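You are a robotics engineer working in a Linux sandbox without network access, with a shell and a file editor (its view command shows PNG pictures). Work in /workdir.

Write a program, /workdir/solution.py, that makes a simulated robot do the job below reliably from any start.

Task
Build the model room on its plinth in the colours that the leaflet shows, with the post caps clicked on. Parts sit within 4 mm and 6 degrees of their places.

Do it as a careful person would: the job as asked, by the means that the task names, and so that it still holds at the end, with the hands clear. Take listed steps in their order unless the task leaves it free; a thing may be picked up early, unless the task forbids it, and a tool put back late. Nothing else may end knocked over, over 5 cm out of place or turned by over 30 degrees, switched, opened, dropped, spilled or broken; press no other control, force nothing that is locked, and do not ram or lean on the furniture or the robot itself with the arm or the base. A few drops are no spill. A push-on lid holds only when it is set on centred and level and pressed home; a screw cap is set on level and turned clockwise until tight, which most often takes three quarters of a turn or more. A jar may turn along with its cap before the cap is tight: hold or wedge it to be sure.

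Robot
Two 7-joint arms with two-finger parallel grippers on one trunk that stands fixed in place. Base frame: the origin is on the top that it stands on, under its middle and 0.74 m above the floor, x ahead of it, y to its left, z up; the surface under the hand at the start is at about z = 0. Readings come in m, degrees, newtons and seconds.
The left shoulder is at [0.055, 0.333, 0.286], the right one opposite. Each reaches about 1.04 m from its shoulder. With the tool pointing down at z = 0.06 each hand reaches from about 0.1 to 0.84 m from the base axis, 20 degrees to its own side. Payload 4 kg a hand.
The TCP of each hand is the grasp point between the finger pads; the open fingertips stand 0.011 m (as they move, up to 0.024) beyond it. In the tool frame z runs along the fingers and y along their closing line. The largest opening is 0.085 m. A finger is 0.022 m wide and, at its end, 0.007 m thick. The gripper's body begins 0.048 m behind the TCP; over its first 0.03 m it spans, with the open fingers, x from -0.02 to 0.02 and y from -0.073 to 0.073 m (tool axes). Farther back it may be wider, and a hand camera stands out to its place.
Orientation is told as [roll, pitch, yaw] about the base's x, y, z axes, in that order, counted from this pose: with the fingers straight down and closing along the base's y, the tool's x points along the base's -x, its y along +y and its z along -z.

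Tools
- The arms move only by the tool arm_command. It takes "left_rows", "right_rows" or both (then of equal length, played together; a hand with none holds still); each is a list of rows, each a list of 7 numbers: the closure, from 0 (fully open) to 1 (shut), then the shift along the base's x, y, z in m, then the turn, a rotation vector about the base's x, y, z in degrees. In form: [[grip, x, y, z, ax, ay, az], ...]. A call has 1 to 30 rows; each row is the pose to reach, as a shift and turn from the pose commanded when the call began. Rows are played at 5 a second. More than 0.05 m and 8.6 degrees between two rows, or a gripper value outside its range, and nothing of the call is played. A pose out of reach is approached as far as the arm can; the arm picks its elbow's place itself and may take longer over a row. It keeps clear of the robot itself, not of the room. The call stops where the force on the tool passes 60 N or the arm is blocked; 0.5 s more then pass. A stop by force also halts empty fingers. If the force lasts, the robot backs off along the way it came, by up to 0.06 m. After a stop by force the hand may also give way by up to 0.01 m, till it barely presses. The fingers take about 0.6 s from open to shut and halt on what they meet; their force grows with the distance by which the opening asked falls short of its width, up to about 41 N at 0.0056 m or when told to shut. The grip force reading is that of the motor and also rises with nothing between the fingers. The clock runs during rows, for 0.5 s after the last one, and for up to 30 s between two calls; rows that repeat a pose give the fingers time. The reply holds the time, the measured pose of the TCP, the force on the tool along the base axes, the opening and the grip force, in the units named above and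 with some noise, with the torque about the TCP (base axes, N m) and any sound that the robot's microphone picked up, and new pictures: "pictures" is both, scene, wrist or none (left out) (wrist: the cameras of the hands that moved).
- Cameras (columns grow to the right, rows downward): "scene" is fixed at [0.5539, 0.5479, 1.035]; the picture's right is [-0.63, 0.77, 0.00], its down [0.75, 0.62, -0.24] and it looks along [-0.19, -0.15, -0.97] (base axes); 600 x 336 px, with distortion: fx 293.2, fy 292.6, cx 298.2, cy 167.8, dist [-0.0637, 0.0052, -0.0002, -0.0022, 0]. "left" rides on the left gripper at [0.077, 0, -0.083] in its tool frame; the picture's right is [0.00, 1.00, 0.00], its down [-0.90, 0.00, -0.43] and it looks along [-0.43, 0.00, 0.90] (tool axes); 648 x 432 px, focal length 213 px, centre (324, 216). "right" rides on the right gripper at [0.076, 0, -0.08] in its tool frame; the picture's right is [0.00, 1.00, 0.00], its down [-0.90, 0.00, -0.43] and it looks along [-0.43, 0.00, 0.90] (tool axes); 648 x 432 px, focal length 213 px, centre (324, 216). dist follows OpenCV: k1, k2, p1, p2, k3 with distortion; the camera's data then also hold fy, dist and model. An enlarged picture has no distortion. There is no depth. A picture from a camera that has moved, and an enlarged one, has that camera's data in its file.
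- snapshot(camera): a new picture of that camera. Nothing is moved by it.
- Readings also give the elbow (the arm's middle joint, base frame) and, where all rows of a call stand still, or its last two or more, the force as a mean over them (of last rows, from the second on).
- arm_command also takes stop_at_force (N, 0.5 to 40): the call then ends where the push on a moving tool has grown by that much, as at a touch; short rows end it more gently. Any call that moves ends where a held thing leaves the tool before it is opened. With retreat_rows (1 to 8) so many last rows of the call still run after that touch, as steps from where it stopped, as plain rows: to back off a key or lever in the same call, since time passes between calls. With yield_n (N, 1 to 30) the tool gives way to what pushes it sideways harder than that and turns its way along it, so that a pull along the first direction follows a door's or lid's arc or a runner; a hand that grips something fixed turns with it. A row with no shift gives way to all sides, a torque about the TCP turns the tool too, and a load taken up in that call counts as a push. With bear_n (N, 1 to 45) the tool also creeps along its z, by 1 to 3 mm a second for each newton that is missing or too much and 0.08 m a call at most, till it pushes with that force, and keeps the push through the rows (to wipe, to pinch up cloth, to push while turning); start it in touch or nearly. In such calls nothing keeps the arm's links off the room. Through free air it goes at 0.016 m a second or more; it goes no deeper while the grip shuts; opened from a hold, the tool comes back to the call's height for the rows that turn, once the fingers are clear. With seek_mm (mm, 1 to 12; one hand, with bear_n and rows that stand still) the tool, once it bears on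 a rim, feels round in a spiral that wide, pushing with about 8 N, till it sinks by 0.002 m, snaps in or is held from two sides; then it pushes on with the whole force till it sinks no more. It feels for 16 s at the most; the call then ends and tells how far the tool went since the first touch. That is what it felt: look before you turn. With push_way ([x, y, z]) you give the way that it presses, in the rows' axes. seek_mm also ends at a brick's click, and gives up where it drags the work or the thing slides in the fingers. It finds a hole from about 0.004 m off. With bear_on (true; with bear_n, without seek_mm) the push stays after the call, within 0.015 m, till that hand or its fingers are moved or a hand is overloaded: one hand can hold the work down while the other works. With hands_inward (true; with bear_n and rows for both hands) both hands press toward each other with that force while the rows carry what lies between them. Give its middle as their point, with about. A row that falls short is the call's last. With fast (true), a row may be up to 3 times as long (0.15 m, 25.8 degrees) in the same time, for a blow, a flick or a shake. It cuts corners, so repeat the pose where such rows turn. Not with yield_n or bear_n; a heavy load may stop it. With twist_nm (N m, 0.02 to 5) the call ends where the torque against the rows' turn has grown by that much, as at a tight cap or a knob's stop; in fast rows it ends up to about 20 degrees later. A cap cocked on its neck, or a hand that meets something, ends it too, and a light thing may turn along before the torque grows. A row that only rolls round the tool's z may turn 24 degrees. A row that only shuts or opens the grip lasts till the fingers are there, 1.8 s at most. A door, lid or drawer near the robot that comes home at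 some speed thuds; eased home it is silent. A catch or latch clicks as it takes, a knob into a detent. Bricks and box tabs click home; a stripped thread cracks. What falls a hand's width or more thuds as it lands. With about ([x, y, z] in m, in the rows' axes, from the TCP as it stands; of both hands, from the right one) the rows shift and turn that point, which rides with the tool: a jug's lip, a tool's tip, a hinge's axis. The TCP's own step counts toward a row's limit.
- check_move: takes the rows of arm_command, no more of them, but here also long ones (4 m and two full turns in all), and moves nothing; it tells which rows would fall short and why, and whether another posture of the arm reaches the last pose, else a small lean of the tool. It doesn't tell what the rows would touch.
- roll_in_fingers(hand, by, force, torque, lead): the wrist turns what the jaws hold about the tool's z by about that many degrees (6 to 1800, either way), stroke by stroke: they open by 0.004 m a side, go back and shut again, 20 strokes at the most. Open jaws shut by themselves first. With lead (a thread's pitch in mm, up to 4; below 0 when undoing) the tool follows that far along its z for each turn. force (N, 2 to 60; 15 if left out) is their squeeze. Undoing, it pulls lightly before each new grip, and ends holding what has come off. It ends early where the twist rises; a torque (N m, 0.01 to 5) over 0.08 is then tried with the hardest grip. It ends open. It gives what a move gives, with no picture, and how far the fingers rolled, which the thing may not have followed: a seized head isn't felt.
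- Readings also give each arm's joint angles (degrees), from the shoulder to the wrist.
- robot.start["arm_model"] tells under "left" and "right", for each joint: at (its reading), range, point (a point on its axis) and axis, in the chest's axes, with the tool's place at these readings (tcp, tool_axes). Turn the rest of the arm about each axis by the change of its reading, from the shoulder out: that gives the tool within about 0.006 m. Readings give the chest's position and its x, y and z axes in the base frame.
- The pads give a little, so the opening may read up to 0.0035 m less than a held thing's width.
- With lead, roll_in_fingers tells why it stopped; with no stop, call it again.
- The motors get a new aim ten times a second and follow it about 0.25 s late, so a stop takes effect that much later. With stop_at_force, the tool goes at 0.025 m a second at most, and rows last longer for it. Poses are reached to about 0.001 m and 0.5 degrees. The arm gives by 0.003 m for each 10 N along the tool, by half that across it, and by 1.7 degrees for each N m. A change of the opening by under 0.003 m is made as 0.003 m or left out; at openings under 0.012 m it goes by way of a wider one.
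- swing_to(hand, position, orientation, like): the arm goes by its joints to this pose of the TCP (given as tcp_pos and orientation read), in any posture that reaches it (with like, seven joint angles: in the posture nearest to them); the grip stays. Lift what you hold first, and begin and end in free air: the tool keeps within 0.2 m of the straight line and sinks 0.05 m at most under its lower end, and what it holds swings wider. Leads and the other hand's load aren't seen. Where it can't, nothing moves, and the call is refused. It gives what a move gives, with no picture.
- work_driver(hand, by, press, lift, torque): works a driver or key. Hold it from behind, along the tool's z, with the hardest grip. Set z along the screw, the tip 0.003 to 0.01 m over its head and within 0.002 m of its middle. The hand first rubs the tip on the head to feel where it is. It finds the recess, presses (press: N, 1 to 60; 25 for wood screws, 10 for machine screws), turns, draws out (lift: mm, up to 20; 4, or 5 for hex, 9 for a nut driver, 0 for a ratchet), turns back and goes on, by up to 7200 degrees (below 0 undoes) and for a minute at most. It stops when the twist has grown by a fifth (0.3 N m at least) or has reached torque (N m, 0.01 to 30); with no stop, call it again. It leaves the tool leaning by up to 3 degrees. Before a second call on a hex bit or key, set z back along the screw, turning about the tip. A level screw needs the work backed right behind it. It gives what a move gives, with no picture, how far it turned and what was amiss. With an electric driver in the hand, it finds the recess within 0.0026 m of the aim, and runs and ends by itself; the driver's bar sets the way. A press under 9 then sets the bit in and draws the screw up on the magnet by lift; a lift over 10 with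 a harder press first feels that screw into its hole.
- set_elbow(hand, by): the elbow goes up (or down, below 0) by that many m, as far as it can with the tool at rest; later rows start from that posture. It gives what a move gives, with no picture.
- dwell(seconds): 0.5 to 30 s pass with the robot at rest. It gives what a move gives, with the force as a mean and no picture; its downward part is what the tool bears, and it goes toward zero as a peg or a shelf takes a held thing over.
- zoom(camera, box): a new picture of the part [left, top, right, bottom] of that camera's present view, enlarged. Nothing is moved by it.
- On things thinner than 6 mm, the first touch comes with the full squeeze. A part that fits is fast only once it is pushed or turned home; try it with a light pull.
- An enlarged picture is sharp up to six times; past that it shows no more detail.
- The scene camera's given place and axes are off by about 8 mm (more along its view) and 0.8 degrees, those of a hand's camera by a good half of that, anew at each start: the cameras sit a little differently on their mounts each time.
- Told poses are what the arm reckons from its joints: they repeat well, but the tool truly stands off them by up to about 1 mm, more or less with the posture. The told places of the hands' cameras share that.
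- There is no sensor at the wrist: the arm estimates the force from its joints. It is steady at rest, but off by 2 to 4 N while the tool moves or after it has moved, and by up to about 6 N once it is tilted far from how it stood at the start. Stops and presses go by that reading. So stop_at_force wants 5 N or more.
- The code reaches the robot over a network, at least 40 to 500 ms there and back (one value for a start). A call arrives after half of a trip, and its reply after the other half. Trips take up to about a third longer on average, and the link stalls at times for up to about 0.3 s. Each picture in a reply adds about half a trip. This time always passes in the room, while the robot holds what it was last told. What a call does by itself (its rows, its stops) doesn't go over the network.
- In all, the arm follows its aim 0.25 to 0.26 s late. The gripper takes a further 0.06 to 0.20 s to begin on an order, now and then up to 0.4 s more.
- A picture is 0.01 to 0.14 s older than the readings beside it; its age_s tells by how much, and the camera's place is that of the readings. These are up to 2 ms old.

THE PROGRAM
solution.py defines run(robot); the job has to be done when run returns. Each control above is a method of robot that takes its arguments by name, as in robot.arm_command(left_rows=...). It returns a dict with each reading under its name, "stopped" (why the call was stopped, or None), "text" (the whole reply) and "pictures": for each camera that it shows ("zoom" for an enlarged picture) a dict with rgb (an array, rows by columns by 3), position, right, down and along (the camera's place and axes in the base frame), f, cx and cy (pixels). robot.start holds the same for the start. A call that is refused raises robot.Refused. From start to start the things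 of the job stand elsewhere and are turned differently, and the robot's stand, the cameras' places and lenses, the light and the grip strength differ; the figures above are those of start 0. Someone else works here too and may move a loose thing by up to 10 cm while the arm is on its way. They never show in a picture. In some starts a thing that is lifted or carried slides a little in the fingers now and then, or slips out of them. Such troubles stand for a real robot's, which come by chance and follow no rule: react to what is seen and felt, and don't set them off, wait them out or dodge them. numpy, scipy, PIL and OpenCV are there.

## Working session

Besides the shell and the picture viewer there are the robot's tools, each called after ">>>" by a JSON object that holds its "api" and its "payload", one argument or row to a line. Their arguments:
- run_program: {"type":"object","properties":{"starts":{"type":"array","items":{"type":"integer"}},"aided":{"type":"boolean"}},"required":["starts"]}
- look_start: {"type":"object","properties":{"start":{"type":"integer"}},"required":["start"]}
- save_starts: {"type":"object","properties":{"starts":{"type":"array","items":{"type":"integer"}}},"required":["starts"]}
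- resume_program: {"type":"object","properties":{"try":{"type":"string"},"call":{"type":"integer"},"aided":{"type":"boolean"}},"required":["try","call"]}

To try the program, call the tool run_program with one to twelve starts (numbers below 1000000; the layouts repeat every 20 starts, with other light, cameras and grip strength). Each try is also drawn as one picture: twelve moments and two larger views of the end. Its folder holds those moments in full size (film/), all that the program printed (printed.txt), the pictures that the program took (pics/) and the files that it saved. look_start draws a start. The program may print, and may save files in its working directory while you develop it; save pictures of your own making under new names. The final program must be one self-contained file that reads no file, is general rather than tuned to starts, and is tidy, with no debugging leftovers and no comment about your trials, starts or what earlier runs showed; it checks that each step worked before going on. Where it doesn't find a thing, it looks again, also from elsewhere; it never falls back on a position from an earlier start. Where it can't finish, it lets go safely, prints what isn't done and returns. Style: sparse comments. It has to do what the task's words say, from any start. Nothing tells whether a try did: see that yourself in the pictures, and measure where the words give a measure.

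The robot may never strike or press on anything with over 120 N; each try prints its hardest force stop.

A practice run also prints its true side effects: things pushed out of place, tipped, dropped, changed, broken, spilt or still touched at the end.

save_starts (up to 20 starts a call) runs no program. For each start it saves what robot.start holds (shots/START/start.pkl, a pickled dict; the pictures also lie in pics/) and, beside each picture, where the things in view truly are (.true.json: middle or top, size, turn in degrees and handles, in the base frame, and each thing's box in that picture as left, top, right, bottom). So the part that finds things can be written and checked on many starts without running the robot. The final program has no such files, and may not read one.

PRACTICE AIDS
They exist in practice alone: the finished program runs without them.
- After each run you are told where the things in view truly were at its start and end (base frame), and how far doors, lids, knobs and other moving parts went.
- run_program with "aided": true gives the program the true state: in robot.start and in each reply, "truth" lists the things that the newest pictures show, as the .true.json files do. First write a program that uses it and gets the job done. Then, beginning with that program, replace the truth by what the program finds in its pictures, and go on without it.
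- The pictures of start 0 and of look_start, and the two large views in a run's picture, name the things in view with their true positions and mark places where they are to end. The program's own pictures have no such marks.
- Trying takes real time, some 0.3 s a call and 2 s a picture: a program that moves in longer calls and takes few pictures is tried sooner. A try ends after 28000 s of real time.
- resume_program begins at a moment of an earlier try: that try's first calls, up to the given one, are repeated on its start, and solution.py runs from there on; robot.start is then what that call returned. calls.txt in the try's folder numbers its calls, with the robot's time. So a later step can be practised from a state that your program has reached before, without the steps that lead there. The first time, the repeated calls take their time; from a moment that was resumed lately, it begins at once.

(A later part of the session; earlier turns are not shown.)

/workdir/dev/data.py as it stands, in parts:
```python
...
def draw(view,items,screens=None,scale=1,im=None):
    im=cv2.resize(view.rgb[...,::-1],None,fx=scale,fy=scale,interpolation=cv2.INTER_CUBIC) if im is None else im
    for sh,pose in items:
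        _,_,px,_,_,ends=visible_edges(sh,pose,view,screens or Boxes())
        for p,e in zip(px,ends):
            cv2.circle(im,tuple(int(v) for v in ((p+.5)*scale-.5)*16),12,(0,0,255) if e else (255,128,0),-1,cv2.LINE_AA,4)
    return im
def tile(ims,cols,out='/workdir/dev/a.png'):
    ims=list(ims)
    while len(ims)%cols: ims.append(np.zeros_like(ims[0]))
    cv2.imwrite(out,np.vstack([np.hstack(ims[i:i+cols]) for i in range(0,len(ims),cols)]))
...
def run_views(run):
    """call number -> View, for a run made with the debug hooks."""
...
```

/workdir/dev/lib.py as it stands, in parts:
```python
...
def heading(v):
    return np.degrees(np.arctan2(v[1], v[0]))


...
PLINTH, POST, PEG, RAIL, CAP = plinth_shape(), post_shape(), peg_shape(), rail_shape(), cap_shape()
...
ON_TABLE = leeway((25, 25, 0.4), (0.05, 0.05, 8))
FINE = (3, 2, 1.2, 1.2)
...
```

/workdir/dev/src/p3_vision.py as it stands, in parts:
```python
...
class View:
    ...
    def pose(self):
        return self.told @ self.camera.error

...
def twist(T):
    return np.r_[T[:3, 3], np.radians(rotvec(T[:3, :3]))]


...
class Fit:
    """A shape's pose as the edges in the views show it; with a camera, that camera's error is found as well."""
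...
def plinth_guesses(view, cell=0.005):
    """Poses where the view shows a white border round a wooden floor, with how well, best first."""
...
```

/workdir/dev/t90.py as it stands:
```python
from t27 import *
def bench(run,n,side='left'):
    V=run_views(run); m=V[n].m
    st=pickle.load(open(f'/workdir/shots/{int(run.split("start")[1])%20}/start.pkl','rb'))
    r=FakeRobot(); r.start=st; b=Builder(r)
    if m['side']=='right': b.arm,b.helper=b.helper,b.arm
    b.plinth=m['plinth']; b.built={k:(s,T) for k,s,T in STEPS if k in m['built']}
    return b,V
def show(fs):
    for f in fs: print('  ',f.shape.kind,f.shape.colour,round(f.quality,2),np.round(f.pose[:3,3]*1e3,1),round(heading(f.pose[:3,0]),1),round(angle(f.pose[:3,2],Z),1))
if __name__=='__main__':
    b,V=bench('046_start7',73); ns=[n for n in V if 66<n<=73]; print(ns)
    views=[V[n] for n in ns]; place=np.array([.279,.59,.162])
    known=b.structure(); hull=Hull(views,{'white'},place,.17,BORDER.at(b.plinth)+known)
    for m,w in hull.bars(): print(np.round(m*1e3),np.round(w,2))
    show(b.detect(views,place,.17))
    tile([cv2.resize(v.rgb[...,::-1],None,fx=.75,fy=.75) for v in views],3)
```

>>> {"api": "run_program", "payload": {
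  "starts": [341,361,333,334,335,336,337,338,339,340,342,370],
  "aided": true
}}

```text
start 341: the program ran to its end; ended at 1569 s after 698 calls; force stops 0; side effects: none; picture: runs/049_start341/film.png
truly, at the start (base frame, m): model plinth middle [0.246, 0.408, 0.011], turned -180.0 degrees; grooved post middle [0.17, 0.214, 0.085], turned -90.0 degrees; grooved post middle [0.17, 0.16, 0.085], turned -90.0 degrees; grooved post middle [0.17, 0.106, 0.085], turned -90.0 degrees; green dado panel middle [0.031, 0.638, 0.029], turned -86.0 degrees; blue dado panel middle [-0.013, 0.635, 0.029], turned -86.0 degrees; dado rail middle [0.055, 0.16, 0.015], turned -90.0 degrees; dado rail middle [0.01, 0.16, 0.015], turned -90.0 degrees; yellow window wall middle [0.162, 0.647, 0.042], turned -86.0 degrees; pink clock wall middle [0.075, 0.641, 0.042], turned -86.0 degrees; post cap middle [0.126, 0.15, 0.017], turned -70.0 degrees; folded teal t-shirt middle [0.33, 0.025, 0.031], turned -89.0 degrees; folded teal t-shirt middle [0.34, 0.029, 0.01], turned -91.0 degrees; teal t-shirt middle [0.383, 0.599, 0.032], its own corners (two of the hem, then the upper outer ends) [[0.304, 0.595, 0.001], [0.376, 0.603, 0.001], [0.432, 0.501, 0.001], [0.328, 0.676, 0.001]], the middle of its top edge [0.467, 0.577, 0.005], 20% lying open; roller sleeve middle [0.325, -0.175, 0.051], turned -90.0 degrees; leaflet middle [0.647, 0.355, 0.133], turned -92.0 degrees
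truly, at the end (base frame, m): model plinth middle [0.356, 0.37, 0.011], turned 177.0 degrees; grooved post middle [0.28, 0.302, 0.08], turned -3.0 degrees; grooved post middle [0.424, 0.294, 0.08], turned -93.0 degrees; grooved post middle [0.431, 0.438, 0.08], turned 177.0 degrees; green dado panel middle [0.352, 0.298, 0.043], turned 177.0 degrees; blue dado panel middle [0.428, 0.367, 0.043], turned 87.0 degrees; dado rail middle [0.428, 0.367, 0.071], turned -93.0 degrees; dado rail middle [0.352, 0.298, 0.071], turned -3.0 degrees; yellow window wall middle [0.352, 0.298, 0.112], turned -3.0 degrees; pink clock wall middle [0.428, 0.366, 0.112], turned 87.0 degrees; post cap middle [0.424, 0.294, 0.157], turned -77.0 degrees; post cap middle [0.431, 0.438, 0.157], turned -176.0 degrees; post cap middle [0.28, 0.302, 0.157], turned -149.0 degrees; roller frame middle [0.362, -0.39, 0.093], turned 0.0 degrees; roller sleeve middle [0.325, -0.175, 0.051], turned -90.0 degrees; flanged roller hub middle [0.305, -0.29, 0.009], turned -90.0 degrees
post 3: the part slipped out of the fingers
green dado panel: the part slipped out of the fingers
yellow window wall: the part slipped out of the fingers
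yellow window wall: the wall has shifted too far in the fingers
post cap 3: the part slipped out of the fingers
The model room is built.

start 361: the program ran to its end; ended at 1426 s after 612 calls; force stops 0; side effects: none; picture: runs/049_start361/film.png
truly, at the start (base frame, m): model plinth middle [0.246, 0.408, 0.011], turned -180.0 degrees; grooved post middle [0.17, 0.214, 0.085], turned -90.0 degrees; grooved post middle [0.17, 0.16, 0.085], turned -90.0 degrees; grooved post middle [0.17, 0.106, 0.085], turned -90.0 degrees; green dado panel middle [0.031, 0.638, 0.029], turned -86.0 degrees; blue dado panel middle [-0.013, 0.635, 0.029], turned -86.0 degrees; dado rail middle [0.055, 0.16, 0.015], turned -90.0 degrees; dado rail middle [0.01, 0.16, 0.015], turned -90.0 degrees; pink clock wall middle [0.075, 0.641, 0.042], turned -86.0 degrees; post cap middle [0.096, 0.072, 0.013], turned 15.0 degrees; teal t-shirt middle [0.383, 0.599, 0.032], its own corners (two of the hem, then the upper outer ends) [[0.304, 0.595, 0.001], [0.376, 0.603, 0.001], [0.432, 0.501, 0.001], [0.328, 0.676, 0.001]], the middle of its top edge [0.467, 0.577, 0.005], 20% lying open; folded teal t-shirt middle [0.33, 0.025, 0.031], turned -89.0 degrees; folded teal t-shirt middle [0.34, 0.029, 0.01], turned -91.0 degrees; roller sleeve middle [0.325, -0.175, 0.051], turned -90.0 degrees; pump valve middle [0.365, 0.875, 0.019], turned -90.0 degrees; pump barrel middle [0.26, 0.85, 0.048], turned -90.0 degrees
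truly, at the end (base frame, m): model plinth middle [0.361, 0.378, 0.011], turned 178.0 degrees; grooved post middle [0.435, 0.448, 0.08], turned -92.0 degrees; grooved post middle [0.431, 0.304, 0.08], turned 88.0 degrees; grooved post middle [0.287, 0.308, 0.08], turned -2.0 degrees; green dado panel middle [0.358, 0.306, 0.043], turned 178.0 degrees; blue dado panel middle [0.433, 0.376, 0.043], turned -92.0 degrees; dado rail middle [0.433, 0.376, 0.071], turned 88.0 degrees; dado rail middle [0.359, 0.306, 0.071], turned -2.0 degrees; yellow window wall middle [0.359, 0.306, 0.112], turned 178.0 degrees; pink clock wall middle [0.433, 0.376, 0.112], turned -92.0 degrees; post cap middle [0.431, 0.304, 0.157], turned 134.0 degrees; post cap middle [0.287, 0.308, 0.157], turned -27.0 degrees; post cap middle [0.435, 0.448, 0.157], turned 124.0 degrees; roller frame middle [0.362, -0.39, 0.093], turned 0.0 degrees; roller sleeve middle [0.325, -0.175, 0.051], turned -90.0 degrees; flanged roller hub middle [0.305, -0.29, 0.009], turned -90.0 degrees
green dado panel: the part slipped out of the fingers
left dado rail: the part slipped out of the fingers
post cap 3: the cap is not where it was
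post cap 3: the part slipped out of the fingers
The model room is built.

start 333: the program ran to its end; ended at 1183 s after 539 calls; force stops 0; side effects: none; picture: runs/049_start333/film.png
truly, at the start (base frame, m): model plinth middle [0.342, 0.341, 0.011], turned 88.0 degrees; grooved post middle [0.28, 0.536, 0.085], turned 90.0 degrees; grooved post middle [0.28, 0.59, 0.085], turned 90.0 degrees; grooved post middle [0.28, 0.644, 0.085], turned 90.0 degrees; green dado panel middle [0.39, 0.107, 0.029], turned 90.0 degrees; blue dado panel middle [0.434, 0.107, 0.029], turned 90.0 degrees; dado rail middle [0.395, 0.497, 0.007], turned 180.0 degrees; dado rail middle [0.479, 0.673, 0.006], turned 85.0 degrees; yellow window wall middle [0.258, 0.106, 0.042], turned 90.0 degrees; pink clock wall middle [0.346, 0.107, 0.042], turned 90.0 degrees; post cap middle [0.34, 0.534, 0.017], turned 90.0 degrees; post cap middle [0.473, 0.567, 0.009], turned 137.0 degrees; post cap middle [0.34, 0.646, 0.017], turned 90.0 degrees; post rack middle [0.355, 0.59, 0.014], turned 90.0 degrees; grey window wall middle [0.302, 0.107, 0.042], turned 90.0 degrees; wall panel rack middle [0.346, 0.107, 0.01], turned 90.0 degrees
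truly, at the end (base frame, m): model plinth middle [0.38, 0.344, 0.011], turned 87.0 degrees; grooved post middle [0.305, 0.275, 0.08], turned -3.0 degrees; grooved post middle [0.449, 0.269, 0.08], turned 87.0 degrees; grooved post middle [0.311, 0.419, 0.08], turned -92.0 degrees; green dado panel middle [0.308, 0.348, 0.043], turned -93.0 degrees; blue dado panel middle [0.377, 0.272, 0.043], turned 178.0 degrees; dado rail middle [0.377, 0.272, 0.071], turned 177.0 degrees; dado rail middle [0.308, 0.348, 0.071], turned 87.0 degrees; yellow window wall middle [0.308, 0.348, 0.112], turned -93.0 degrees; pink clock wall middle [0.377, 0.272, 0.112], turned 177.0 degrees; post cap middle [0.305, 0.275, 0.157], turned -168.0 degrees; post cap middle [0.449, 0.269, 0.157], turned 135.0 degrees; post cap middle [0.311, 0.419, 0.157], turned 177.0 degrees; dose collar middle [0.23, -0.255, 0.007], turned 90.0 degrees; grey window wall middle [0.302, 0.107, 0.042], turned 90.0 degrees; plunger knob middle [0.227, -0.18, 0.013], turned 90.0 degrees
post 1: the part slipped out of the fingers
green dado panel: the part slipped out of the fingers
post cap 2: the part slipped out of the fingers
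The model room is built.

start 334: the program ran to its end; ended at 3329 s after 1608 calls; force stops 0; side effects: model post on the floor; picture: runs/049_start334/film.png
truly, at the start (base frame, m): model plinth middle [0.397, 0.373, 0.011], turned 86.0 degrees; grooved post middle [0.28, 0.536, 0.085], turned 90.0 degrees; grooved post middle [0.28, 0.59, 0.085], turned 90.0 degrees; grooved post middle [0.28, 0.644, 0.085], turned 90.0 degrees; green dado panel middle [0.372, 0.101, 0.029], turned 82.0 degrees; blue dado panel middle [0.416, 0.095, 0.029], turned 82.0 degrees; dado rail middle [0.395, 0.59, 0.015], turned 90.0 degrees; dado rail middle [0.44, 0.59, 0.015], turned 90.0 degrees; yellow window wall middle [0.241, 0.119, 0.042], turned 82.0 degrees; pink clock wall middle [0.328, 0.107, 0.042], turned 82.0 degrees; post cap middle [0.353, 0.655, 0.017], turned -64.0 degrees; post cap middle [0.24, 0.526, 0.013], turned -97.0 degrees; post cap middle [0.359, 0.587, 0.017], turned 161.0 degrees; grey window wall middle [0.285, 0.113, 0.042], turned 82.0 degrees; wall panel rack middle [0.328, 0.107, 0.01], turned 82.0 degrees; post rack middle [0.355, 0.59, 0.014], turned 90.0 degrees
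truly, at the end (base frame, m): model plinth middle [0.398, 0.373, 0.011], turned 86.0 degrees; grooved post middle [0.33, 0.45, 0.08], turned -94.0 degrees; grooved post middle [0.321, 0.306, 0.08], turned -5.0 degrees; green dado panel middle [0.326, 0.378, 0.043], turned -94.0 degrees; blue dado panel middle [0.407, 0.275, 0.025], turned -3.0 degrees; dado rail middle [0.392, 0.284, 0.035], turned -19.0 degrees; dado rail middle [0.326, 0.378, 0.071], turned 86.0 degrees; yellow window wall middle [0.241, 0.119, 0.042], turned 82.0 degrees; pink clock wall middle [0.399, 0.353, 0.025], turned 171.0 degrees; post cap middle [0.352, 0.655, 0.017], turned -64.0 degrees; post cap middle [0.241, 0.525, 0.013], turned -91.0 degrees; post cap middle [0.359, 0.587, 0.017], turned 161.0 degrees; dose collar middle [0.23, -0.255, 0.007], turned 90.0 degrees; grey window wall middle [0.284, 0.113, 0.042], turned 82.0 degrees; plunger knob middle [0.227, -0.18, 0.013], turned 90.0 degrees; barrel cap middle [0.16, -0.22, 0.009], turned 90.0 degrees
post 2: the part slipped out of the fingers
post 3: the left hand did not get where it was sent
post 3: the part slipped out of the fingers
left dado rail: the part slipped out of the fingers
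right dado rail: the rail had to be slid clear first
right dado rail: the part slipped out of the fingers
pink clock wall: the part slipped out of the fingers
pink clock wall: the wall had to be slid clear first
pink clock wall: the wall had to be slid clear first
pink clock wall: no pink wall was found
pink clock wall: the wall had to be slid clear first
pink clock wall: the wall had to be slid clear first
pink clock wall: no pink wall was found
pink clock wall: no pink wall was found
pink clock wall: no pink wall was found
pink clock wall: no pink wall was found
pink clock wall: the left hand did not get where it was sent
pink clock wall: no pink wall was found
pink clock wall: no pink wall was found
pink clock wall: no pink wall was found
pink clock wall: no pink wall was found
pink clock wall: the wall had to be slid clear first
Not done: pink clock wall, yellow window wall, post cap 1, post cap 2, post cap 3

start 335: the program ran to its end; ended at 940 s after 481 calls; force stops 0; side effects: none; picture: runs/049_start335/film.png
truly, at the start (base frame, m): model plinth middle [0.263, 0.347, 0.011], turned 11.0 degrees; grooved post middle [0.28, 0.536, 0.085], turned 90.0 degrees; grooved post middle [0.28, 0.59, 0.085], turned 90.0 degrees; grooved post middle [0.28, 0.644, 0.085], turned 90.0 degrees; green dado panel middle [0.367, 0.103, 0.029], turned 72.0 degrees; blue dado panel middle [0.409, 0.089, 0.029], turned 72.0 degrees; dado rail middle [0.395, 0.59, 0.015], turned 90.0 degrees; dado rail middle [0.44, 0.59, 0.015], turned 90.0 degrees; yellow window wall middle [0.242, 0.144, 0.042], turned 72.0 degrees; pink clock wall middle [0.325, 0.116, 0.042], turned 72.0 degrees; post cap middle [0.34, 0.534, 0.017], turned 90.0 degrees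; post cap middle [0.34, 0.59, 0.017], turned 90.0 degrees; post cap middle [0.271, 0.497, 0.009], turned 93.0 degrees; grey window wall middle [0.284, 0.13, 0.042], turned 72.0 degrees; wall panel rack middle [0.325, 0.116, 0.01], turned 72.0 degrees; pump barrel middle [0.19, -0.1, 0.048], turned 90.0 degrees
truly, at the end (base frame, m): model plinth middle [0.38, 0.34, 0.011], turned 11.0 degrees; grooved post middle [0.296, 0.397, 0.08], turned 101.0 degrees; grooved post middle [0.437, 0.424, 0.08], turned -79.0 degrees; grooved post middle [0.323, 0.256, 0.08], turned -169.0 degrees; green dado panel middle [0.367, 0.411, 0.043], turned -169.0 degrees; blue dado panel middle [0.31, 0.327, 0.043], turned 101.0 degrees; dado rail middle [0.366, 0.411, 0.071], turned 11.0 degrees; dado rail middle [0.31, 0.327, 0.071], turned -79.0 degrees; yellow window wall middle [0.367, 0.411, 0.112], turned -169.0 degrees; pink clock wall middle [0.31, 0.327, 0.112], turned 101.0 degrees; post cap middle [0.296, 0.397, 0.157], turned 132.0 degrees; post cap middle [0.437, 0.424, 0.157], turned 102.0 degrees; post cap middle [0.323, 0.256, 0.157], turned -64.0 degrees; dose collar middle [0.23, -0.255, 0.007], turned 90.0 degrees; grey window wall middle [0.284, 0.13, 0.042], turned 72.0 degrees; plunger knob middle [0.227, -0.18, 0.013], turned 90.0 degrees
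blue dado panel: the part slipped out of the fingers
The model room is built.

start 336: the program ran to its end; ended at 1264 s after 658 calls; force stops 0; side effects: none; picture: runs/049_start336/film.png
truly, at the start (base frame, m): model plinth middle [0.29, 0.358, 0.011], turned -177.0 degrees; grooved post middle [0.28, 0.536, 0.085], turned 90.0 degrees; grooved post middle [0.28, 0.59, 0.085], turned 90.0 degrees; grooved post middle [0.28, 0.644, 0.085], turned 90.0 degrees; green dado panel middle [0.396, 0.062, 0.029], turned 86.0 degrees; blue dado panel middle [0.44, 0.059, 0.029], turned 86.0 degrees; dado rail middle [0.395, 0.59, 0.015], turned 90.0 degrees; dado rail middle [0.48, 0.616, 0.006], turned 97.0 degrees; yellow window wall middle [0.265, 0.07, 0.042], turned 86.0 degrees; pink clock wall middle [0.353, 0.065, 0.042], turned 86.0 degrees; post cap middle [0.366, 0.479, 0.01], turned 9.0 degrees; post cap middle [0.338, 0.556, 0.017], turned 94.0 degrees; post cap middle [0.47, 0.506, 0.013], turned 4.0 degrees; post rack middle [0.355, 0.59, 0.014], turned 90.0 degrees; grey window wall middle [0.309, 0.068, 0.042], turned 86.0 degrees; wall panel rack middle [0.353, 0.065, 0.01], turned 86.0 degrees
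truly, at the end (base frame, m): model plinth middle [0.341, 0.332, 0.011], turned -179.0 degrees; grooved post middle [0.414, 0.261, 0.08], turned 1.0 degrees; grooved post middle [0.27, 0.258, 0.08], turned 1.0 degrees; grooved post middle [0.411, 0.405, 0.08], turned -179.0 degrees; green dado panel middle [0.342, 0.26, 0.043], turned -179.0 degrees; blue dado panel middle [0.413, 0.333, 0.043], turned 91.0 degrees; dado rail middle [0.343, 0.26, 0.071], turned 1.0 degrees; dado rail middle [0.413, 0.332, 0.071], turned -89.0 degrees; yellow window wall middle [0.343, 0.259, 0.112], turned -179.0 degrees; pink clock wall middle [0.413, 0.333, 0.112], turned 91.0 degrees; post cap middle [0.414, 0.261, 0.157], turned 165.0 degrees; post cap middle [0.27, 0.258, 0.157], turned -9.0 degrees; post cap middle [0.411, 0.405, 0.157], turned -44.0 degrees; dose collar middle [0.23, -0.255, 0.007], turned 90.0 degrees; plunger knob middle [0.227, -0.18, 0.013], turned 90.0 degrees; barrel cap middle [0.16, -0.22, 0.009], turned 90.0 degrees
pink clock wall: the part slipped out of the fingers
yellow window wall: the part slipped out of the fingers
post cap 2: the cap is not where it was
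post cap 2: the part slipped out of the fingers
post cap 2: the part slipped out of the fingers
The model room is built.

start 337: the program ran to its end; ended at 4407 s after 1663 calls; force stops 0; side effects: none; picture: runs/049_start337/film.png
truly, at the start (base frame, m): model plinth middle [0.341, 0.36, 0.011], turned -155.0 degrees; grooved post middle [0.28, 0.536, 0.085], turned 90.0 degrees; grooved post middle [0.28, 0.59, 0.085], turned 90.0 degrees; grooved post middle [0.28, 0.644, 0.085], turned 90.0 degrees; green dado panel middle [0.406, 0.075, 0.029], turned 93.0 degrees; blue dado panel middle [0.45, 0.077, 0.029], turned 93.0 degrees; dado rail middle [0.395, 0.59, 0.015], turned 90.0 degrees; dado rail middle [0.44, 0.59, 0.015], turned 90.0 degrees; yellow window wall middle [0.274, 0.068, 0.042], turned 93.0 degrees; pink clock wall middle [0.362, 0.072, 0.042], turned 93.0 degrees; post cap middle [0.324, 0.546, 0.017], turned 32.0 degrees; post cap middle [0.358, 0.601, 0.017], turned -135.0 degrees; post cap middle [0.34, 0.646, 0.017], turned 90.0 degrees; grey window wall middle [0.318, 0.07, 0.042], turned 93.0 degrees; wall panel rack middle [0.362, 0.072, 0.01], turned 93.0 degrees; folded teal t-shirt middle [0.12, 0.725, 0.031], turned 91.0 degrees
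truly, at the end (base frame, m): model plinth middle [0.341, 0.36, 0.011], turned -155.0 degrees; grooved post middle [0.376, 0.456, 0.08], turned 115.0 degrees; grooved post middle [0.437, 0.326, 0.08], turned -65.0 degrees; grooved post middle [0.307, 0.264, 0.08], turned -155.0 degrees; green dado panel middle [0.372, 0.295, 0.043], turned -155.0 degrees; blue dado panel middle [0.407, 0.391, 0.043], turned -65.0 degrees; dado rail middle [0.381, -0.098, 0.065], turned -144.0 degrees; dado rail middle [0.407, 0.391, 0.071], turned -65.0 degrees; yellow window wall middle [0.274, 0.068, 0.042], turned 93.0 degrees; pink clock wall middle [0.362, 0.072, 0.042], turned 93.0 degrees; post cap middle [0.324, 0.546, 0.017], turned 32.0 degrees; post cap middle [0.357, 0.601, 0.017], turned -135.0 degrees; post cap middle [0.339, 0.646, 0.017], turned 90.0 degrees; dose collar middle [0.23, -0.255, 0.007], turned 90.0 degrees; plunger knob middle [0.227, -0.18, 0.013], turned 90.0 degrees; grey window wall middle [0.318, 0.07, 0.042], turned 93.0 degrees
post 1: the part slipped out of the fingers
post 2: the part slipped out of the fingers
post 3: no white post was found
green dado panel: the part slipped out of the fingers
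right dado rail: the part slipped out of the fingers
right dado rail: the part slipped out of the fingers
right dado rail: the rail is not where it was
right dado rail: no white rail was found
right dado rail: no white rail was found
right dado rail: no white rail was found
right dado rail: the left hand did not get where it was sent
right dado rail: the left hand did not get where it was sent
right dado rail: the left hand did not get where it was sent
right dado rail: the left hand did not get where it was sent
right dado rail: the left hand did not get where it was sent
right dado rail: the left hand did not get where it was sent
right dado rail: the left hand did not get where it was sent
right dado rail: no white rail was found
right dado rail: no white rail was found
right dado rail: the left hand did not get where it was sent
Not done: right dado rail, pink clock wall, yellow window wall, post cap 1, post cap 2, post cap 3

start 338: the program ran to its end; ended at 280 s after 131 calls; force stops 0; side effects: none; picture: runs/049_start338/film.png
truly, at the start (base frame, m): model plinth middle [0.231, 0.378, 0.011], turned 96.0 degrees; grooved post middle [0.28, 0.536, 0.085], turned 90.0 degrees; grooved post middle [0.28, 0.59, 0.085], turned 90.0 degrees; grooved post middle [0.28, 0.644, 0.085], turned 90.0 degrees; green dado panel middle [0.38, 0.076, 0.029], turned 64.0 degrees; blue dado panel middle [0.419, 0.057, 0.029], turned 64.0 degrees; dado rail middle [0.439, 0.496, 0.007], turned 3.0 degrees; dado rail middle [0.426, 0.675, 0.014], turned -148.0 degrees; yellow window wall middle [0.261, 0.134, 0.042], turned 64.0 degrees; pink clock wall middle [0.34, 0.095, 0.042], turned 64.0 degrees; post cap middle [0.236, 0.517, 0.009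], turned -178.0 degrees; post cap middle [0.473, 0.536, 0.012], turned -2.0 degrees; post cap middle [0.34, 0.515, 0.017], turned -138.0 degrees; grey window wall middle [0.301, 0.115, 0.042], turned 64.0 degrees; folded teal t-shirt middle [0.12, 0.725, 0.031], turned 91.0 degrees; roller sleeve middle [0.125, 0.925, 0.051], turned 90.0 degrees
truly, at the end (base frame, m): model plinth middle [0.231, 0.378, 0.011], turned 96.0 degrees; grooved post middle [0.28, 0.536, 0.085], turned 90.0 degrees; grooved post middle [0.28, 0.59, 0.085], turned 90.0 degrees; grooved post middle [0.28, 0.644, 0.085], turned 90.0 degrees; green dado panel middle [0.38, 0.076, 0.029], turned 64.0 degrees; blue dado panel middle [0.419, 0.057, 0.029], turned 64.0 degrees; dado rail middle [0.439, 0.496, 0.007], turned 3.0 degrees; dado rail middle [0.426, 0.675, 0.014], turned -148.0 degrees; yellow window wall middle [0.261, 0.134, 0.042], turned 64.0 degrees; pink clock wall middle [0.34, 0.095, 0.042], turned 64.0 degrees; post cap middle [0.236, 0.517, 0.009], turned -178.0 degrees; post cap middle [0.473, 0.536, 0.012], turned -2.0 degrees; post cap middle [0.34, 0.515, 0.017], turned -138.0 degrees; dose collar middle [0.23, -0.255, 0.007], turned 90.0 degrees; grey window wall middle [0.301, 0.115, 0.042], turned 64.0 degrees; plunger knob middle [0.227, -0.18, 0.013], turned 90.0 degrees
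looking round: the plinth could not be measured
looking round: the plinth could not be measured
looking round: the plinth could not be measured
Not done: post 1, post 2, post 3, blue dado panel, green dado panel, left dado rail, right dado rail, pink clock wall, yellow window wall, post cap 1, post cap 2, post cap 3

start 339: the program ran to its end; ended at 1211 s after 593 calls; force stops 0; side effects: none; picture: runs/049_start339/film.png
truly, at the start (base frame, m): model plinth middle [0.317, 0.354, 0.011], turned -83.0 degrees; grooved post middle [0.287, 0.544, 0.085], turned 85.0 degrees; grooved post middle [0.292, 0.598, 0.085], turned 85.0 degrees; grooved post middle [0.297, 0.651, 0.085], turned 85.0 degrees; green dado panel middle [0.382, 0.115, 0.029], turned 93.0 degrees; blue dado panel middle [0.426, 0.117, 0.029], turned 93.0 degrees; dado rail middle [0.407, 0.587, 0.015], turned 85.0 degrees; dado rail middle [0.467, 0.673, 0.014], turned 77.0 degrees; yellow window wall middle [0.25, 0.108, 0.042], turned 93.0 degrees; pink clock wall middle [0.338, 0.113, 0.042], turned 93.0 degrees; post cap middle [0.371, 0.582, 0.017], turned 98.0 degrees; post cap middle [0.24, 0.546, 0.009], turned 117.0 degrees; post cap middle [0.362, 0.52, 0.017], turned 54.0 degrees; grey window wall middle [0.294, 0.11, 0.042], turned 93.0 degrees; folded teal t-shirt middle [0.12, 0.725, 0.031], turned 91.0 degrees; wall panel rack middle [0.338, 0.113, 0.01], turned 93.0 degrees
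truly, at the end (base frame, m): model plinth middle [0.345, 0.366, 0.011], turned -82.0 degrees; grooved post middle [0.406, 0.447, 0.08], turned -82.0 degrees; grooved post middle [0.426, 0.304, 0.08], turned 8.0 degrees; grooved post middle [0.264, 0.427, 0.08], turned -82.0 degrees; green dado panel middle [0.416, 0.376, 0.043], turned 98.0 degrees; blue dado panel middle [0.334, 0.437, 0.043], turned 8.0 degrees; dado rail middle [0.335, 0.437, 0.071], turned 8.0 degrees; dado rail middle [0.417, 0.375, 0.071], turned -82.0 degrees; yellow window wall middle [0.417, 0.376, 0.112], turned 98.0 degrees; pink clock wall middle [0.335, 0.437, 0.112], turned -172.0 degrees; post cap middle [0.264, 0.427, 0.157], turned -103.0 degrees; post cap middle [0.426, 0.304, 0.157], turned -146.0 degrees; post cap middle [0.406, 0.447, 0.157], turned 1.0 degrees; dose collar middle [0.23, -0.255, 0.007], turned 90.0 degrees; grey window wall middle [0.294, 0.11, 0.042], turned 93.0 degrees; plunger knob middle [0.227, -0.18, 0.013], turned 90.0 degrees
post 2: the part slipped out of the fingers
left dado rail: the part slipped out of the fingers
pink clock wall: the part slipped out of the fingers
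post cap 2: the part slipped out of the fingers
The model room is built.

start 340: the program ran to its end; ended at 1485 s after 628 calls; force stops 0; side effects: none; picture: runs/049_start340/film.png
truly, at the start (base frame, m): model plinth middle [0.314, 0.338, 0.011], turned -12.0 degrees; grooved post middle [0.33, 0.536, 0.085], turned 90.0 degrees; grooved post middle [0.33, 0.59, 0.085], turned 90.0 degrees; grooved post middle [0.33, 0.644, 0.085], turned 90.0 degrees; green dado panel middle [0.442, 0.068, 0.029], turned 75.0 degrees; blue dado panel middle [0.484, 0.057, 0.029], turned 75.0 degrees; dado rail middle [0.445, 0.59, 0.015], turned 90.0 degrees; dado rail middle [0.49, 0.59, 0.015], turned 90.0 degrees; yellow window wall middle [0.314, 0.102, 0.042], turned 75.0 degrees; pink clock wall middle [0.399, 0.079, 0.042], turned 75.0 degrees; post cap middle [0.375, 0.536, 0.017], turned -103.0 degrees; post cap middle [0.29, 0.503, 0.009], turned -59.0 degrees; post cap middle [0.39, 0.646, 0.017], turned 90.0 degrees; grey window wall middle [0.357, 0.09, 0.042], turned 75.0 degrees; post rack middle [0.405, 0.59, 0.014], turned 90.0 degrees; wall panel rack middle [0.399, 0.079, 0.01], turned 75.0 degrees
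truly, at the end (base frame, m): model plinth middle [0.389, 0.33, 0.011], turned -13.0 degrees; grooved post middle [0.334, 0.416, 0.08], turned 77.0 degrees; grooved post middle [0.475, 0.385, 0.08], turned -103.0 degrees; grooved post middle [0.303, 0.275, 0.08], turned 168.0 degrees; green dado panel middle [0.405, 0.401, 0.043], turned -13.0 degrees; blue dado panel middle [0.318, 0.346, 0.043], turned -103.0 degrees; dado rail middle [0.405, 0.401, 0.071], turned -13.0 degrees; dado rail middle [0.318, 0.345, 0.071], turned -103.0 degrees; yellow window wall middle [0.404, 0.4, 0.112], turned 167.0 degrees; pink clock wall middle [0.318, 0.345, 0.112], turned -102.0 degrees; post cap middle [0.334, 0.416, 0.157], turned 154.0 degrees; post cap middle [0.303, 0.275, 0.157], turned -159.0 degrees; post cap middle [0.475, 0.385, 0.157], turned 78.0 degrees; dose collar middle [0.28, -0.255, 0.007], turned 90.0 degrees; plunger knob middle [0.277, -0.18, 0.013], turned 90.0 degrees; stirring paddle middle [0.135, -0.245, 0.061], turned 90.0 degrees
blue dado panel: the part slipped out of the fingers
green dado panel: the part slipped out of the fingers
left dado rail: the part slipped out of the fingers
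right dado rail: the part slipped out of the fingers
post cap 3: the part slipped out of the fingers
The model room is built.

start 342: the program ran to its end; ended at 1237 s after 630 calls; force stops 0; side effects: none; picture: runs/049_start342/film.png
truly, at the start (base frame, m): model plinth middle [0.367, 0.347, 0.011], turned 12.0 degrees; grooved post middle [0.28, 0.536, 0.085], turned 90.0 degrees; grooved post middle [0.28, 0.59, 0.085], turned 90.0 degrees; grooved post middle [0.28, 0.644, 0.085], turned 90.0 degrees; green dado panel middle [0.414, 0.063, 0.029], turned 84.0 degrees; blue dado panel middle [0.457, 0.058, 0.029], turned 84.0 degrees; dado rail middle [0.395, 0.59, 0.015], turned 90.0 degrees; dado rail middle [0.485, 0.57, 0.006], turned 81.0 degrees; yellow window wall middle [0.282, 0.077, 0.042], turned 84.0 degrees; pink clock wall middle [0.37, 0.068, 0.042], turned 84.0 degrees; post cap middle [0.357, 0.519, 0.017], turned -91.0 degrees; post cap middle [0.34, 0.59, 0.017], turned 90.0 degrees; post cap middle [0.458, 0.684, 0.009], turned 87.0 degrees; post rack middle [0.355, 0.59, 0.014], turned 90.0 degrees; grey window wall middle [0.326, 0.072, 0.042], turned 84.0 degrees; wall panel rack middle [0.37, 0.068, 0.01], turned 84.0 degrees
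truly, at the end (base frame, m): model plinth middle [0.384, 0.35, 0.011], turned 12.0 degrees; grooved post middle [0.298, 0.405, 0.08], turned 102.0 degrees; grooved post middle [0.329, 0.264, 0.08], turned 102.0 degrees; grooved post middle [0.439, 0.436, 0.08], turned 12.0 degrees; green dado panel middle [0.369, 0.42, 0.043], turned -168.0 degrees; blue dado panel middle [0.314, 0.334, 0.043], turned 102.0 degrees; dado rail middle [0.369, 0.42, 0.071], turned 12.0 degrees; dado rail middle [0.314, 0.335, 0.071], turned -78.0 degrees; yellow window wall middle [0.368, 0.421, 0.112], turned -168.0 degrees; pink clock wall middle [0.314, 0.335, 0.112], turned 102.0 degrees; post cap middle [0.439, 0.436, 0.157], turned 146.0 degrees; post cap middle [0.298, 0.405, 0.157], turned 12.0 degrees; post cap middle [0.329, 0.264, 0.157], turned 114.0 degrees; dose collar middle [0.23, -0.255, 0.007], turned 90.0 degrees; plunger knob middle [0.227, -0.18, 0.013], turned 90.0 degrees; grey window wall middle [0.326, 0.072, 0.042], turned 84.0 degrees
post 1: the part slipped out of the fingers
post 2: the part slipped out of the fingers
green dado panel: the part slipped out of the fingers
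pink clock wall: the part slipped out of the fingers
post cap 1: the part slipped out of the fingers
The model room is built.

start 370: the program ran to its end; ended at 5592 s after 2616 calls; force stops 0; side effects: model cap on the floor; model post on the floor; model cap on the floor; picture: runs/049_start370/film.png
truly, at the start (base frame, m): model plinth middle [0.394, -0.337, 0.011], turned -18.0 degrees; grooved post middle [0.38, -0.164, 0.085], turned 90.0 degrees; grooved post middle [0.38, -0.11, 0.085], turned 90.0 degrees; grooved post middle [0.38, -0.056, 0.085], turned 90.0 degrees; green dado panel middle [0.514, -0.578, 0.029], turned 101.0 degrees; blue dado panel middle [0.558, -0.57, 0.029], turned 101.0 degrees; dado rail middle [0.495, -0.11, 0.015], turned 90.0 degrees; dado rail middle [0.54, -0.11, 0.015], turned 90.0 degrees; yellow window wall middle [0.385, -0.602, 0.042], turned 101.0 degrees; pink clock wall middle [0.471, -0.586, 0.042], turned 101.0 degrees; post cap middle [0.422, -0.169, 0.017], turned 162.0 degrees; post cap middle [0.455, -0.113, 0.017], turned -31.0 degrees; post cap middle [0.425, -0.054, 0.017], turned -50.0 degrees; grey window wall middle [0.428, -0.594, 0.042], turned 101.0 degrees; teal t-shirt middle [0.167, -0.549, 0.032], its own corners (two of the hem, then the upper outer ends) [[0.246, -0.545, 0.001], [0.174, -0.553, 0.001], [0.118, -0.451, 0.001], [0.222, -0.626, 0.001]], the middle of its top edge [0.083, -0.527, 0.005], 20% lying open; post rack middle [0.455, -0.11, 0.014], turned 90.0 degrees
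truly, at the end (base frame, m): model plinth middle [0.394, -0.337, 0.011], turned -18.0 degrees; grooved post middle [0.281, -0.47, 0.021], turned 77.0 degrees; grooved post middle [0.425, -0.406, -0.729], turned 137.0 degrees; grooved post middle [0.347, -0.247, 0.08], turned -18.0 degrees; green dado panel middle [0.436, -0.274, 0.043], turned 163.0 degrees; blue dado panel middle [0.321, -0.334, 0.043], turned -107.0 degrees; dado rail middle [0.416, -0.268, 0.071], turned 162.0 degrees; dado rail middle [0.326, -0.316, 0.071], turned 72.0 degrees; yellow window wall middle [0.416, -0.268, 0.112], turned 163.0 degrees; pink clock wall middle [0.325, -0.316, 0.112], turned -108.0 degrees; post cap middle [-0.202, -0.541, -0.728], turned 101.0 degrees; post cap middle [0.347, -0.247, 0.157], turned -169.0 degrees; post cap middle [1.082, -0.486, -0.731], turned -111.0 degrees; roller cage middle [0.315, 0.27, 0.024], turned 90.0 degrees; roller sleeve middle [0.225, 0.225, 0.051], turned 90.0 degrees; grey window wall middle [0.427, -0.594, 0.042], turned 101.0 degrees
post 1: the part slipped out of the fingers
post 2: the part slipped out of the fingers
post 3: the post had to be slid clear first
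post 3: the hand has no room to take the post
post 3: the hand has no room to take the post
post 3: the hand has no room to take the post
post 3: the hand has no room to take the post
post 3: no white post was found
post 3: the post is not where it was
blue dado panel: the part slipped out of the fingers
blue dado panel: the dado has shifted too far in the fingers
blue dado panel: the dado would not go in
blue dado panel: the dado would not go in
blue dado panel: the part slipped out of the fingers
left dado rail: the part slipped out of the fingers
post cap 2: the cap is not in its place
post cap 2: the cap is not in its place
post cap 2: the cap is not in its place
post cap 2: the cap is not in its place
post cap 2: the cap is not in its place
post cap 2: no gold cap was found
post cap 2: no gold cap was found
post cap 2: no gold cap was found
post cap 2: no gold cap was found
post cap 2: no gold cap was found
post cap 2: no gold cap was found
post cap 2: no gold cap was found
post cap 2: no gold cap was found
post cap 2: no gold cap was found
post cap 2: no gold cap was found
post cap 2: no gold cap was found
Not done: post cap 2, post cap 3
```

```bash
cd /workdir
cat runs/049_start338/log.txt | cut -c1-200 | head -20; head -30 runs/049_start338/moves.txt | cut -c1-150; cat dev/data.py; cat dev/t27.py | head -40
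```

```text
[41]  !! set_up Trouble('the plinth could not be measured')
[85]  !! set_up Trouble('the plinth could not be measured')
[129]  !! set_up Trouble('the plinth could not be measured')
[1] arm r  (359.7,-330.4,329.5) F (-0.9,2.4,0.4) w 0.0852   J(23,-2,23,104,1,78,120)
[2] arm l  (270.2,393.3,269.7) F (0.1,-0.4,-0.8) w 0.0852   J(-23,-10,-5,122,-1,67,-88)
[4] arm l  (271.1,392.6,204.6) F (-1.5,-0.5,0.3) w 0.0852   J(-29,-4,-11,131,-1,53,-134)
[6] arm l  (271.3,392.4,204.8) F (-2.2,-0.3,0.3) w 0.0852   J(-23,-4,-6,131,-0,53,-44)
[8] arm l  (271.2,392.1,205.3) F (-1.0,-0.1,-0.8) w 0.0852   J(-17,-4,0,131,-0,53,46)
[10] arm l  (271.5,391.6,205.2) F (0.4,-0.3,0.3) w 0.0852   J(-10,-4,6,132,0,53,135)
[12] arm l  (271.0,392.2,269.9) F (0.4,0.3,-1.9) w 0.0852   J(-20,-10,-3,122,-0,67,91)
[14] arm l  (273.2,384.3,205.3) F (0.7,-0.3,-0.4) w 0.0852   J(-12,-4,3,132,0,53,135)
[16] arm l  (273.4,385.2,205.2) F (0.3,0.0,0.2) w 0.0852   J(-17,-4,-2,131,0,53,45)
[18] arm l  (272.9,385.2,205.2) F (-0.8,-0.1,-0.9) w 0.0852   J(-21,-4,-6,131,-0,53,-44)
[20] arm l  (272.9,385.0,204.8) F (-1.4,0.1,0.7) w 0.0852   J(-26,-4,-11,131,-1,53,-134)
[22] arm l  (273.2,384.3,269.7) F (0.9,1.1,0.3) w 0.0852   J(-24,-9,-8,122,-2,67,-87)
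[24] arm l  (271.2,391.8,205.1) F (0.8,-1.4,0.4) w 0.0852   J(-30,-4,-13,131,-1,53,-133)
[26] arm l  (271.3,392.0,205.5) F (0.1,0.8,0.9) w 0.0852   J(-24,-4,-7,131,-0,52,-44)
[28] arm l  (271.7,391.5,205.2) F (1.6,0.2,-0.8) w 0.0852   J(-17,-4,-1,132,0,52,45)
[30] arm l  (271.4,391.9,205.0) F (0.2,-0.3,-0.2) w 0.0852   J(-11,-4,5,132,0,53,135)
[32] arm l  (270.8,392.2,270.3) F (0.4,0.3,0.2) w 0.0852   J(-20,-10,-2,122,-0,67,91)
[34] arm l  (272.8,384.1,205.2) F (0.0,-0.2,0.5) w 0.0852   J(-12,-4,3,132,0,53,135)
[36] arm l  (273.4,384.7,205.2) F (0.8,0.0,-1.7) w 0.0852   J(-16,-4,-2,132,0,52,45)
[38] arm l  (273.4,385.4,204.7) F (-0.8,-0.5,-0.7) w 0.0852   J(-21,-4,-6,132,-1,52,-44)
[40] arm l  (272.9,385.1,205.1) F (1.8,-0.1,0.6) w 0.0852   J(-26,-4,-10,131,-1,52,-133)
[42] arm r  (360.8,-329.4,330.7) F (-1.4,3.0,-0.7) w 0.0852   J(23,-2,23,104,1,78,120)
[43] arm l  (272.9,385.1,205.0) F (1.6,0.0,0.5) w 0.0852   J(-26,-4,-10,131,-1,52,-133)
[44] arm l  (273.2,384.8,235.0) F (0.5,-1.1,-0.9) w 0.0852   J(-31,-7,-14,127,-2,60,-132)
[45] arm r  (360.3,-329.7,330.2) F (-0.5,2.7,0.1) w 0.0852   J(23,-2,23,104,0,78,119)
[46] arm l  (270.5,393.7,270.1) F (-0.4,-1.5,0.5) w 0.0852   J(-26,-9,-7,122,-1,68,-87)
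[48] arm l  (270.1,391.7,205.4) F (-0.4,-0.1,-0.4) w 0.0852   J(-31,-4,-13,131,-1,53,-133)
[50] arm l  (271.2,392.4,205.1) F (-1.1,-0.3,0.1) w 0.0852   J(-24,-4,-7,131,-1,53,-44)
[52] arm l  (271.5,392.0,204.9) F (-0.5,-1.7,0.2) w 0.0852   J(-18,-4,-1,131,0,52,45)
[54] arm l  (271.6,391.6,204.6) F (0.4,-1.5,-0.7) w 0.0852   J(-12,-4,4,132,0,52,135)
import sys,glob,pickle,json,time
sys.path.insert(0,'/workdir/dev')
from lib import *
import lib
RUNS=sorted(glob.glob('/workdir/runs/01[123]_start*'))
class FakeRobot:
    pass
def readpic(f):
    p=json.load(open(f[:-4]+'.json')); p['rgb']=cv2.imread(f)[...,::-1].copy(); return p
def load(run):
    m=pickle.load(open(run+'/meta.pkl','rb'))
    st=m['start']; st['pictures']={k:readpic(f'{run}/pics/000_{k}.png') for k in ('left','right','scene')}
    r=FakeRobot(); r.start=st; link=Link(r); arms={s:Arm(link,s) for s in ('left','right')}
    fs=sorted(glob.glob(run+'/pics/*.png'))[3:]
    views=[]; truth={}
    for s,f in zip(m['shots'],fs):
        a=arms[s['side']]; p=dict(s['pic']); p['rgb']=cv2.imread(f)[...,::-1].copy()
        v=View(p,a.camera,(finger_boxes(s['width'])+palm_boxes(s['width'])).at(s['tool'])); v.tag=s['tag']; v.tool=s['tool']; views.append(v)
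        for t in s['truth'] or []:
            if 'centre' in t: truth[(t['name'],tuple(np.round(np.array(t['centre'])/.01)))]=t
    tr=[]
    for t in truth.values():
        if not any(u['name']==t['name'] and np.linalg.norm(np.subtract(u['centre'],t['centre']))<.006 for u in tr): tr.append(t)
    return dict(start=st,arms=arms,arm=a,views=views,truth=tr,name=run.split('start')[-1])
NAMES={'model plinth':PLINTH,'grooved post':POST,'green dado panel':GREEN,'blue dado panel':BLUE,'dado rail':RAIL,'yellow window wall':YELLOW,'pink clock wall':PINK,'post cap':CAP}
def true_pose(t):
    c=np.array(t['centre'],float); sh=NAMES[t['name']]
    if sh is PLINTH: c[2]-=.011
    if sh is POST: c[2]+=.005
    R=turn(Z,t['yaw'])
    if sh is RAIL and t['tilt']>80: R=R@turn(X,90)
    return frame(c,R)
def draw(view,items,screens=None,scale=1,im=None):
    im=cv2.resize(view.rgb[...,::-1],None,fx=scale,fy=scale,interpolation=cv2.INTER_CUBIC) if im is None else im
    for sh,pose in items:
        _,_,px,_,_,ends=visible_edges(sh,pose,view,screens or Boxes())
        for p,e in zip(px,ends):
            cv2.circle(im,tuple(int(v) for v in ((p+.5)*scale-.5)*16),12,(0,0,255) if e else (255,128,0),-1,cv2.LINE_AA,4)
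    return im
def tile(ims,cols,out='/workdir/dev/a.png'):
    ims=list(ims)
    while len(ims)%cols: ims.append(np.zeros_like(ims[0]))
    cv2.imwrite(out,np.vstack([np.hstack(ims[i:i+cols]) for i in range(0,len(ims),cols)]))
def scatter(sets,xr,yr,xs,ys,W=700,H=480):
    im=np.full((H,W,3),255,np.uint8)
    fx=lambda x:((x-xr[0])/(xr[1]-xr[0])*W); fy=lambda y:(H-(y-yr[0])/(yr[1]-yr[0])*H)
    for x in np.arange(xr[0],xr[1],xs): cv2.line(im,(int(fx(x)),0),(int(fx(x)),H),(220,220,220)); cv2.putText(im,f'{x:g}',(int(fx(x))+2,H-3),0,.4,(0,0,0))
    for y in np.arange(yr[0],yr[1],ys): cv2.line(im,(0,int(fy(y))),(W,int(fy(y))),(220,220,220)); cv2.putText(im,f'{y:.2g}',(2,int(fy(y))-2),0,.4,(0,0,0))
    for x,y,c in sets:
        u,v=fx(x).astype(int),fy(y).astype(int); k=(u>=0)&(u<W)&(v>=0)&(v<H); im[v[k],u[k]]=c
    return im
def prepared(run):
    d=load(run); cam=d['arm'].camera
    cam.error,cam.balance,d['plinth']=pickle.load(open('/workdir/dev/cal.pkl','rb'))[d['name']]
    return d
def err(sh,pose,d):
    ts=[t for t in d['truth'] if NAMES.get(t['name']) is sh]
    if not ts: return 999,0,None
    t=min(ts,key=lambda t:np.linalg.norm(true_pose(t)[:3,3]-pose[:3,3])); T=true_pose(t)
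    a=min(gap(pose@F,T)[1] for F in sh.flips) if (t['tilt']<2 or t['tilt']==90) and sh is not CAP else abs(angle(pose[:3,2],Z)-t['tilt'])
    return gap(pose,T)[0]*1e3,a,t
def run_views(run):
    """call number -> View, for a run made with the debug hooks."""
    d = f'/workdir/runs/{run}'
    meta = pickle.load(open(d + '/meta.pkl', 'rb'))
    fs = sorted((f for f in glob.glob(d + '/pics/*.png') if '/000_' not in f), key=lambda f: int(f.split('/')[-1].split('_')[0]))
    out = {}
    for m, f in zip(meta, fs):
        p = readpic(f); cam = Camera(p); cam.error, cam.balance = m['error'], m['balance']
        v = View(p, cam, (finger_boxes(m['width']) + palm_boxes(m['width'])).at(m['tool'])); v.m = m; out[m['n']] = v
    return out
from data import *
import collections
QT=collections.namedtuple('QT','shape pose quality')
def planner(run,n):
    p=pickle.load(open(f'/workdir/runs/{run}/plan{n}.pkl','rb'))
    s=int(run.split('start')[1])%20
    st=pickle.load(open(f'/workdir/shots/{s}/start.pkl','rb'))
    r=FakeRobot(); r.start=st; b=Builder(r)
    if p['side']=='right': b.arm,b.helper=b.helper,b.arm
    b.loose=[QT(PARTS[i],T,1.0) for i,T in p['loose']]; b.trays=p['trays']; b.stands=Boxes(**p['stands']); b.other_hand=Boxes(**p['other']); b.plinth=p['plinth']
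    b.built={n:(s,T) for n,s,T in STEPS if n in p['built']}; b.tops=p['tops']; b.shunned=p['shunned']
    return b,Thing(PARTS[p['thing'][0]],p['thing'][1])
if __name__=='__main__':
    b,th=planner('024_start13',131)
    name,sh,T=STEPS[3]; arm=b.arm
    seat=b.seat(sh,T)[0]; print(seat[:3,3],arm.radius(seat[:3,3]))
    room=b.room().around(seat[:3,3])
    for g in grips(sh)[:40]:
      if abs(g.tool[0,3])<.03 and not g.across:
        out=[]
        for f in sh.flips:
            for early in (0,.016,.034):
                G=shifted(seat@f@g.tool,early*Z)
                fi,bo=(apply(G,p) for p in arm.skin(g.width+8*MM))
                out.append(f"{arm.ease(G):.0f},{arm.ease(shifted(G,.1*Z)):.0f}/{min(room.distance(fi+r*Z) for r in (0,.015,.04,.07))*1e3:.0f},{min(room.distance(bo+r*Z) for r in (0,.015,.04,.07))*1e3:.0f}")
        print(np.round(g.tool[:3,3]*1e3),round(np.degrees(np.arctan2(g.tool[0,2],-g.tool[2,2]))),f'{g.cost:.1f}',' '.join(out))
    print([arm.posture(seat@f@grips(sh)[0].tool)[:3] for f in sh.flips])
```

```bash
cd /workdir/dev && cat > t99.py <<'E'
from t90 import *
V=run_views('049_start338'); print(list(V)[:12])
g=plinth_guesses(V[3]); print([(round(a,2),np.round(T[:2,3]*1e3),round(heading(T[:3,0]))) for a,T in g])
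views=[V[n] for n in (5,7,9,11)]
cam=views[0].camera
for v in views: v.camera=cam
fit=Fit(PLINTH,g[0][1],views,ON_TABLE,reach=(16,12,9,7,5)+FINE,camera=cam)
print(fit.score,fit.count,fit.pose[:3,3],heading(fit.pose[:3,0]),twist(cam.error)*[1e3,1e3,1e3,57,57,57])
tile([draw(v,[(PLINTH,fit.pose)]) for v in views]+[draw(V[3],[(PLINTH,g[0][1])])],3)
E
python3 t99.py
```

```text
[3, 5, 7, 9, 11, 13, 15, 17, 19, 21, 23, 25]
[(0.92, array([230., 380.]), 96), (0.59, array([ 15., 415.]), 90), (0.55, array([245., 225.]), 6), (0.49, array([390.,  60.]), 180), (0.48, array([105., 250.]), -30), (0.48, array([395., 140.]), -96), (0.47, array([545., 630.]), -6), (0.47, array([490., -65.]), -24), (0.46, array([ 340., -125.]), -18), (0.4, array([  0., 185.]), 6)]
0.724724572857985 1435 [ 2.30625053e-01  3.77333351e-01 -1.76078635e-05] 95.6667926998288 [ 0.23149802  3.78481074 -2.15768696 -0.04466909  0.24876651  0.07523924]
```

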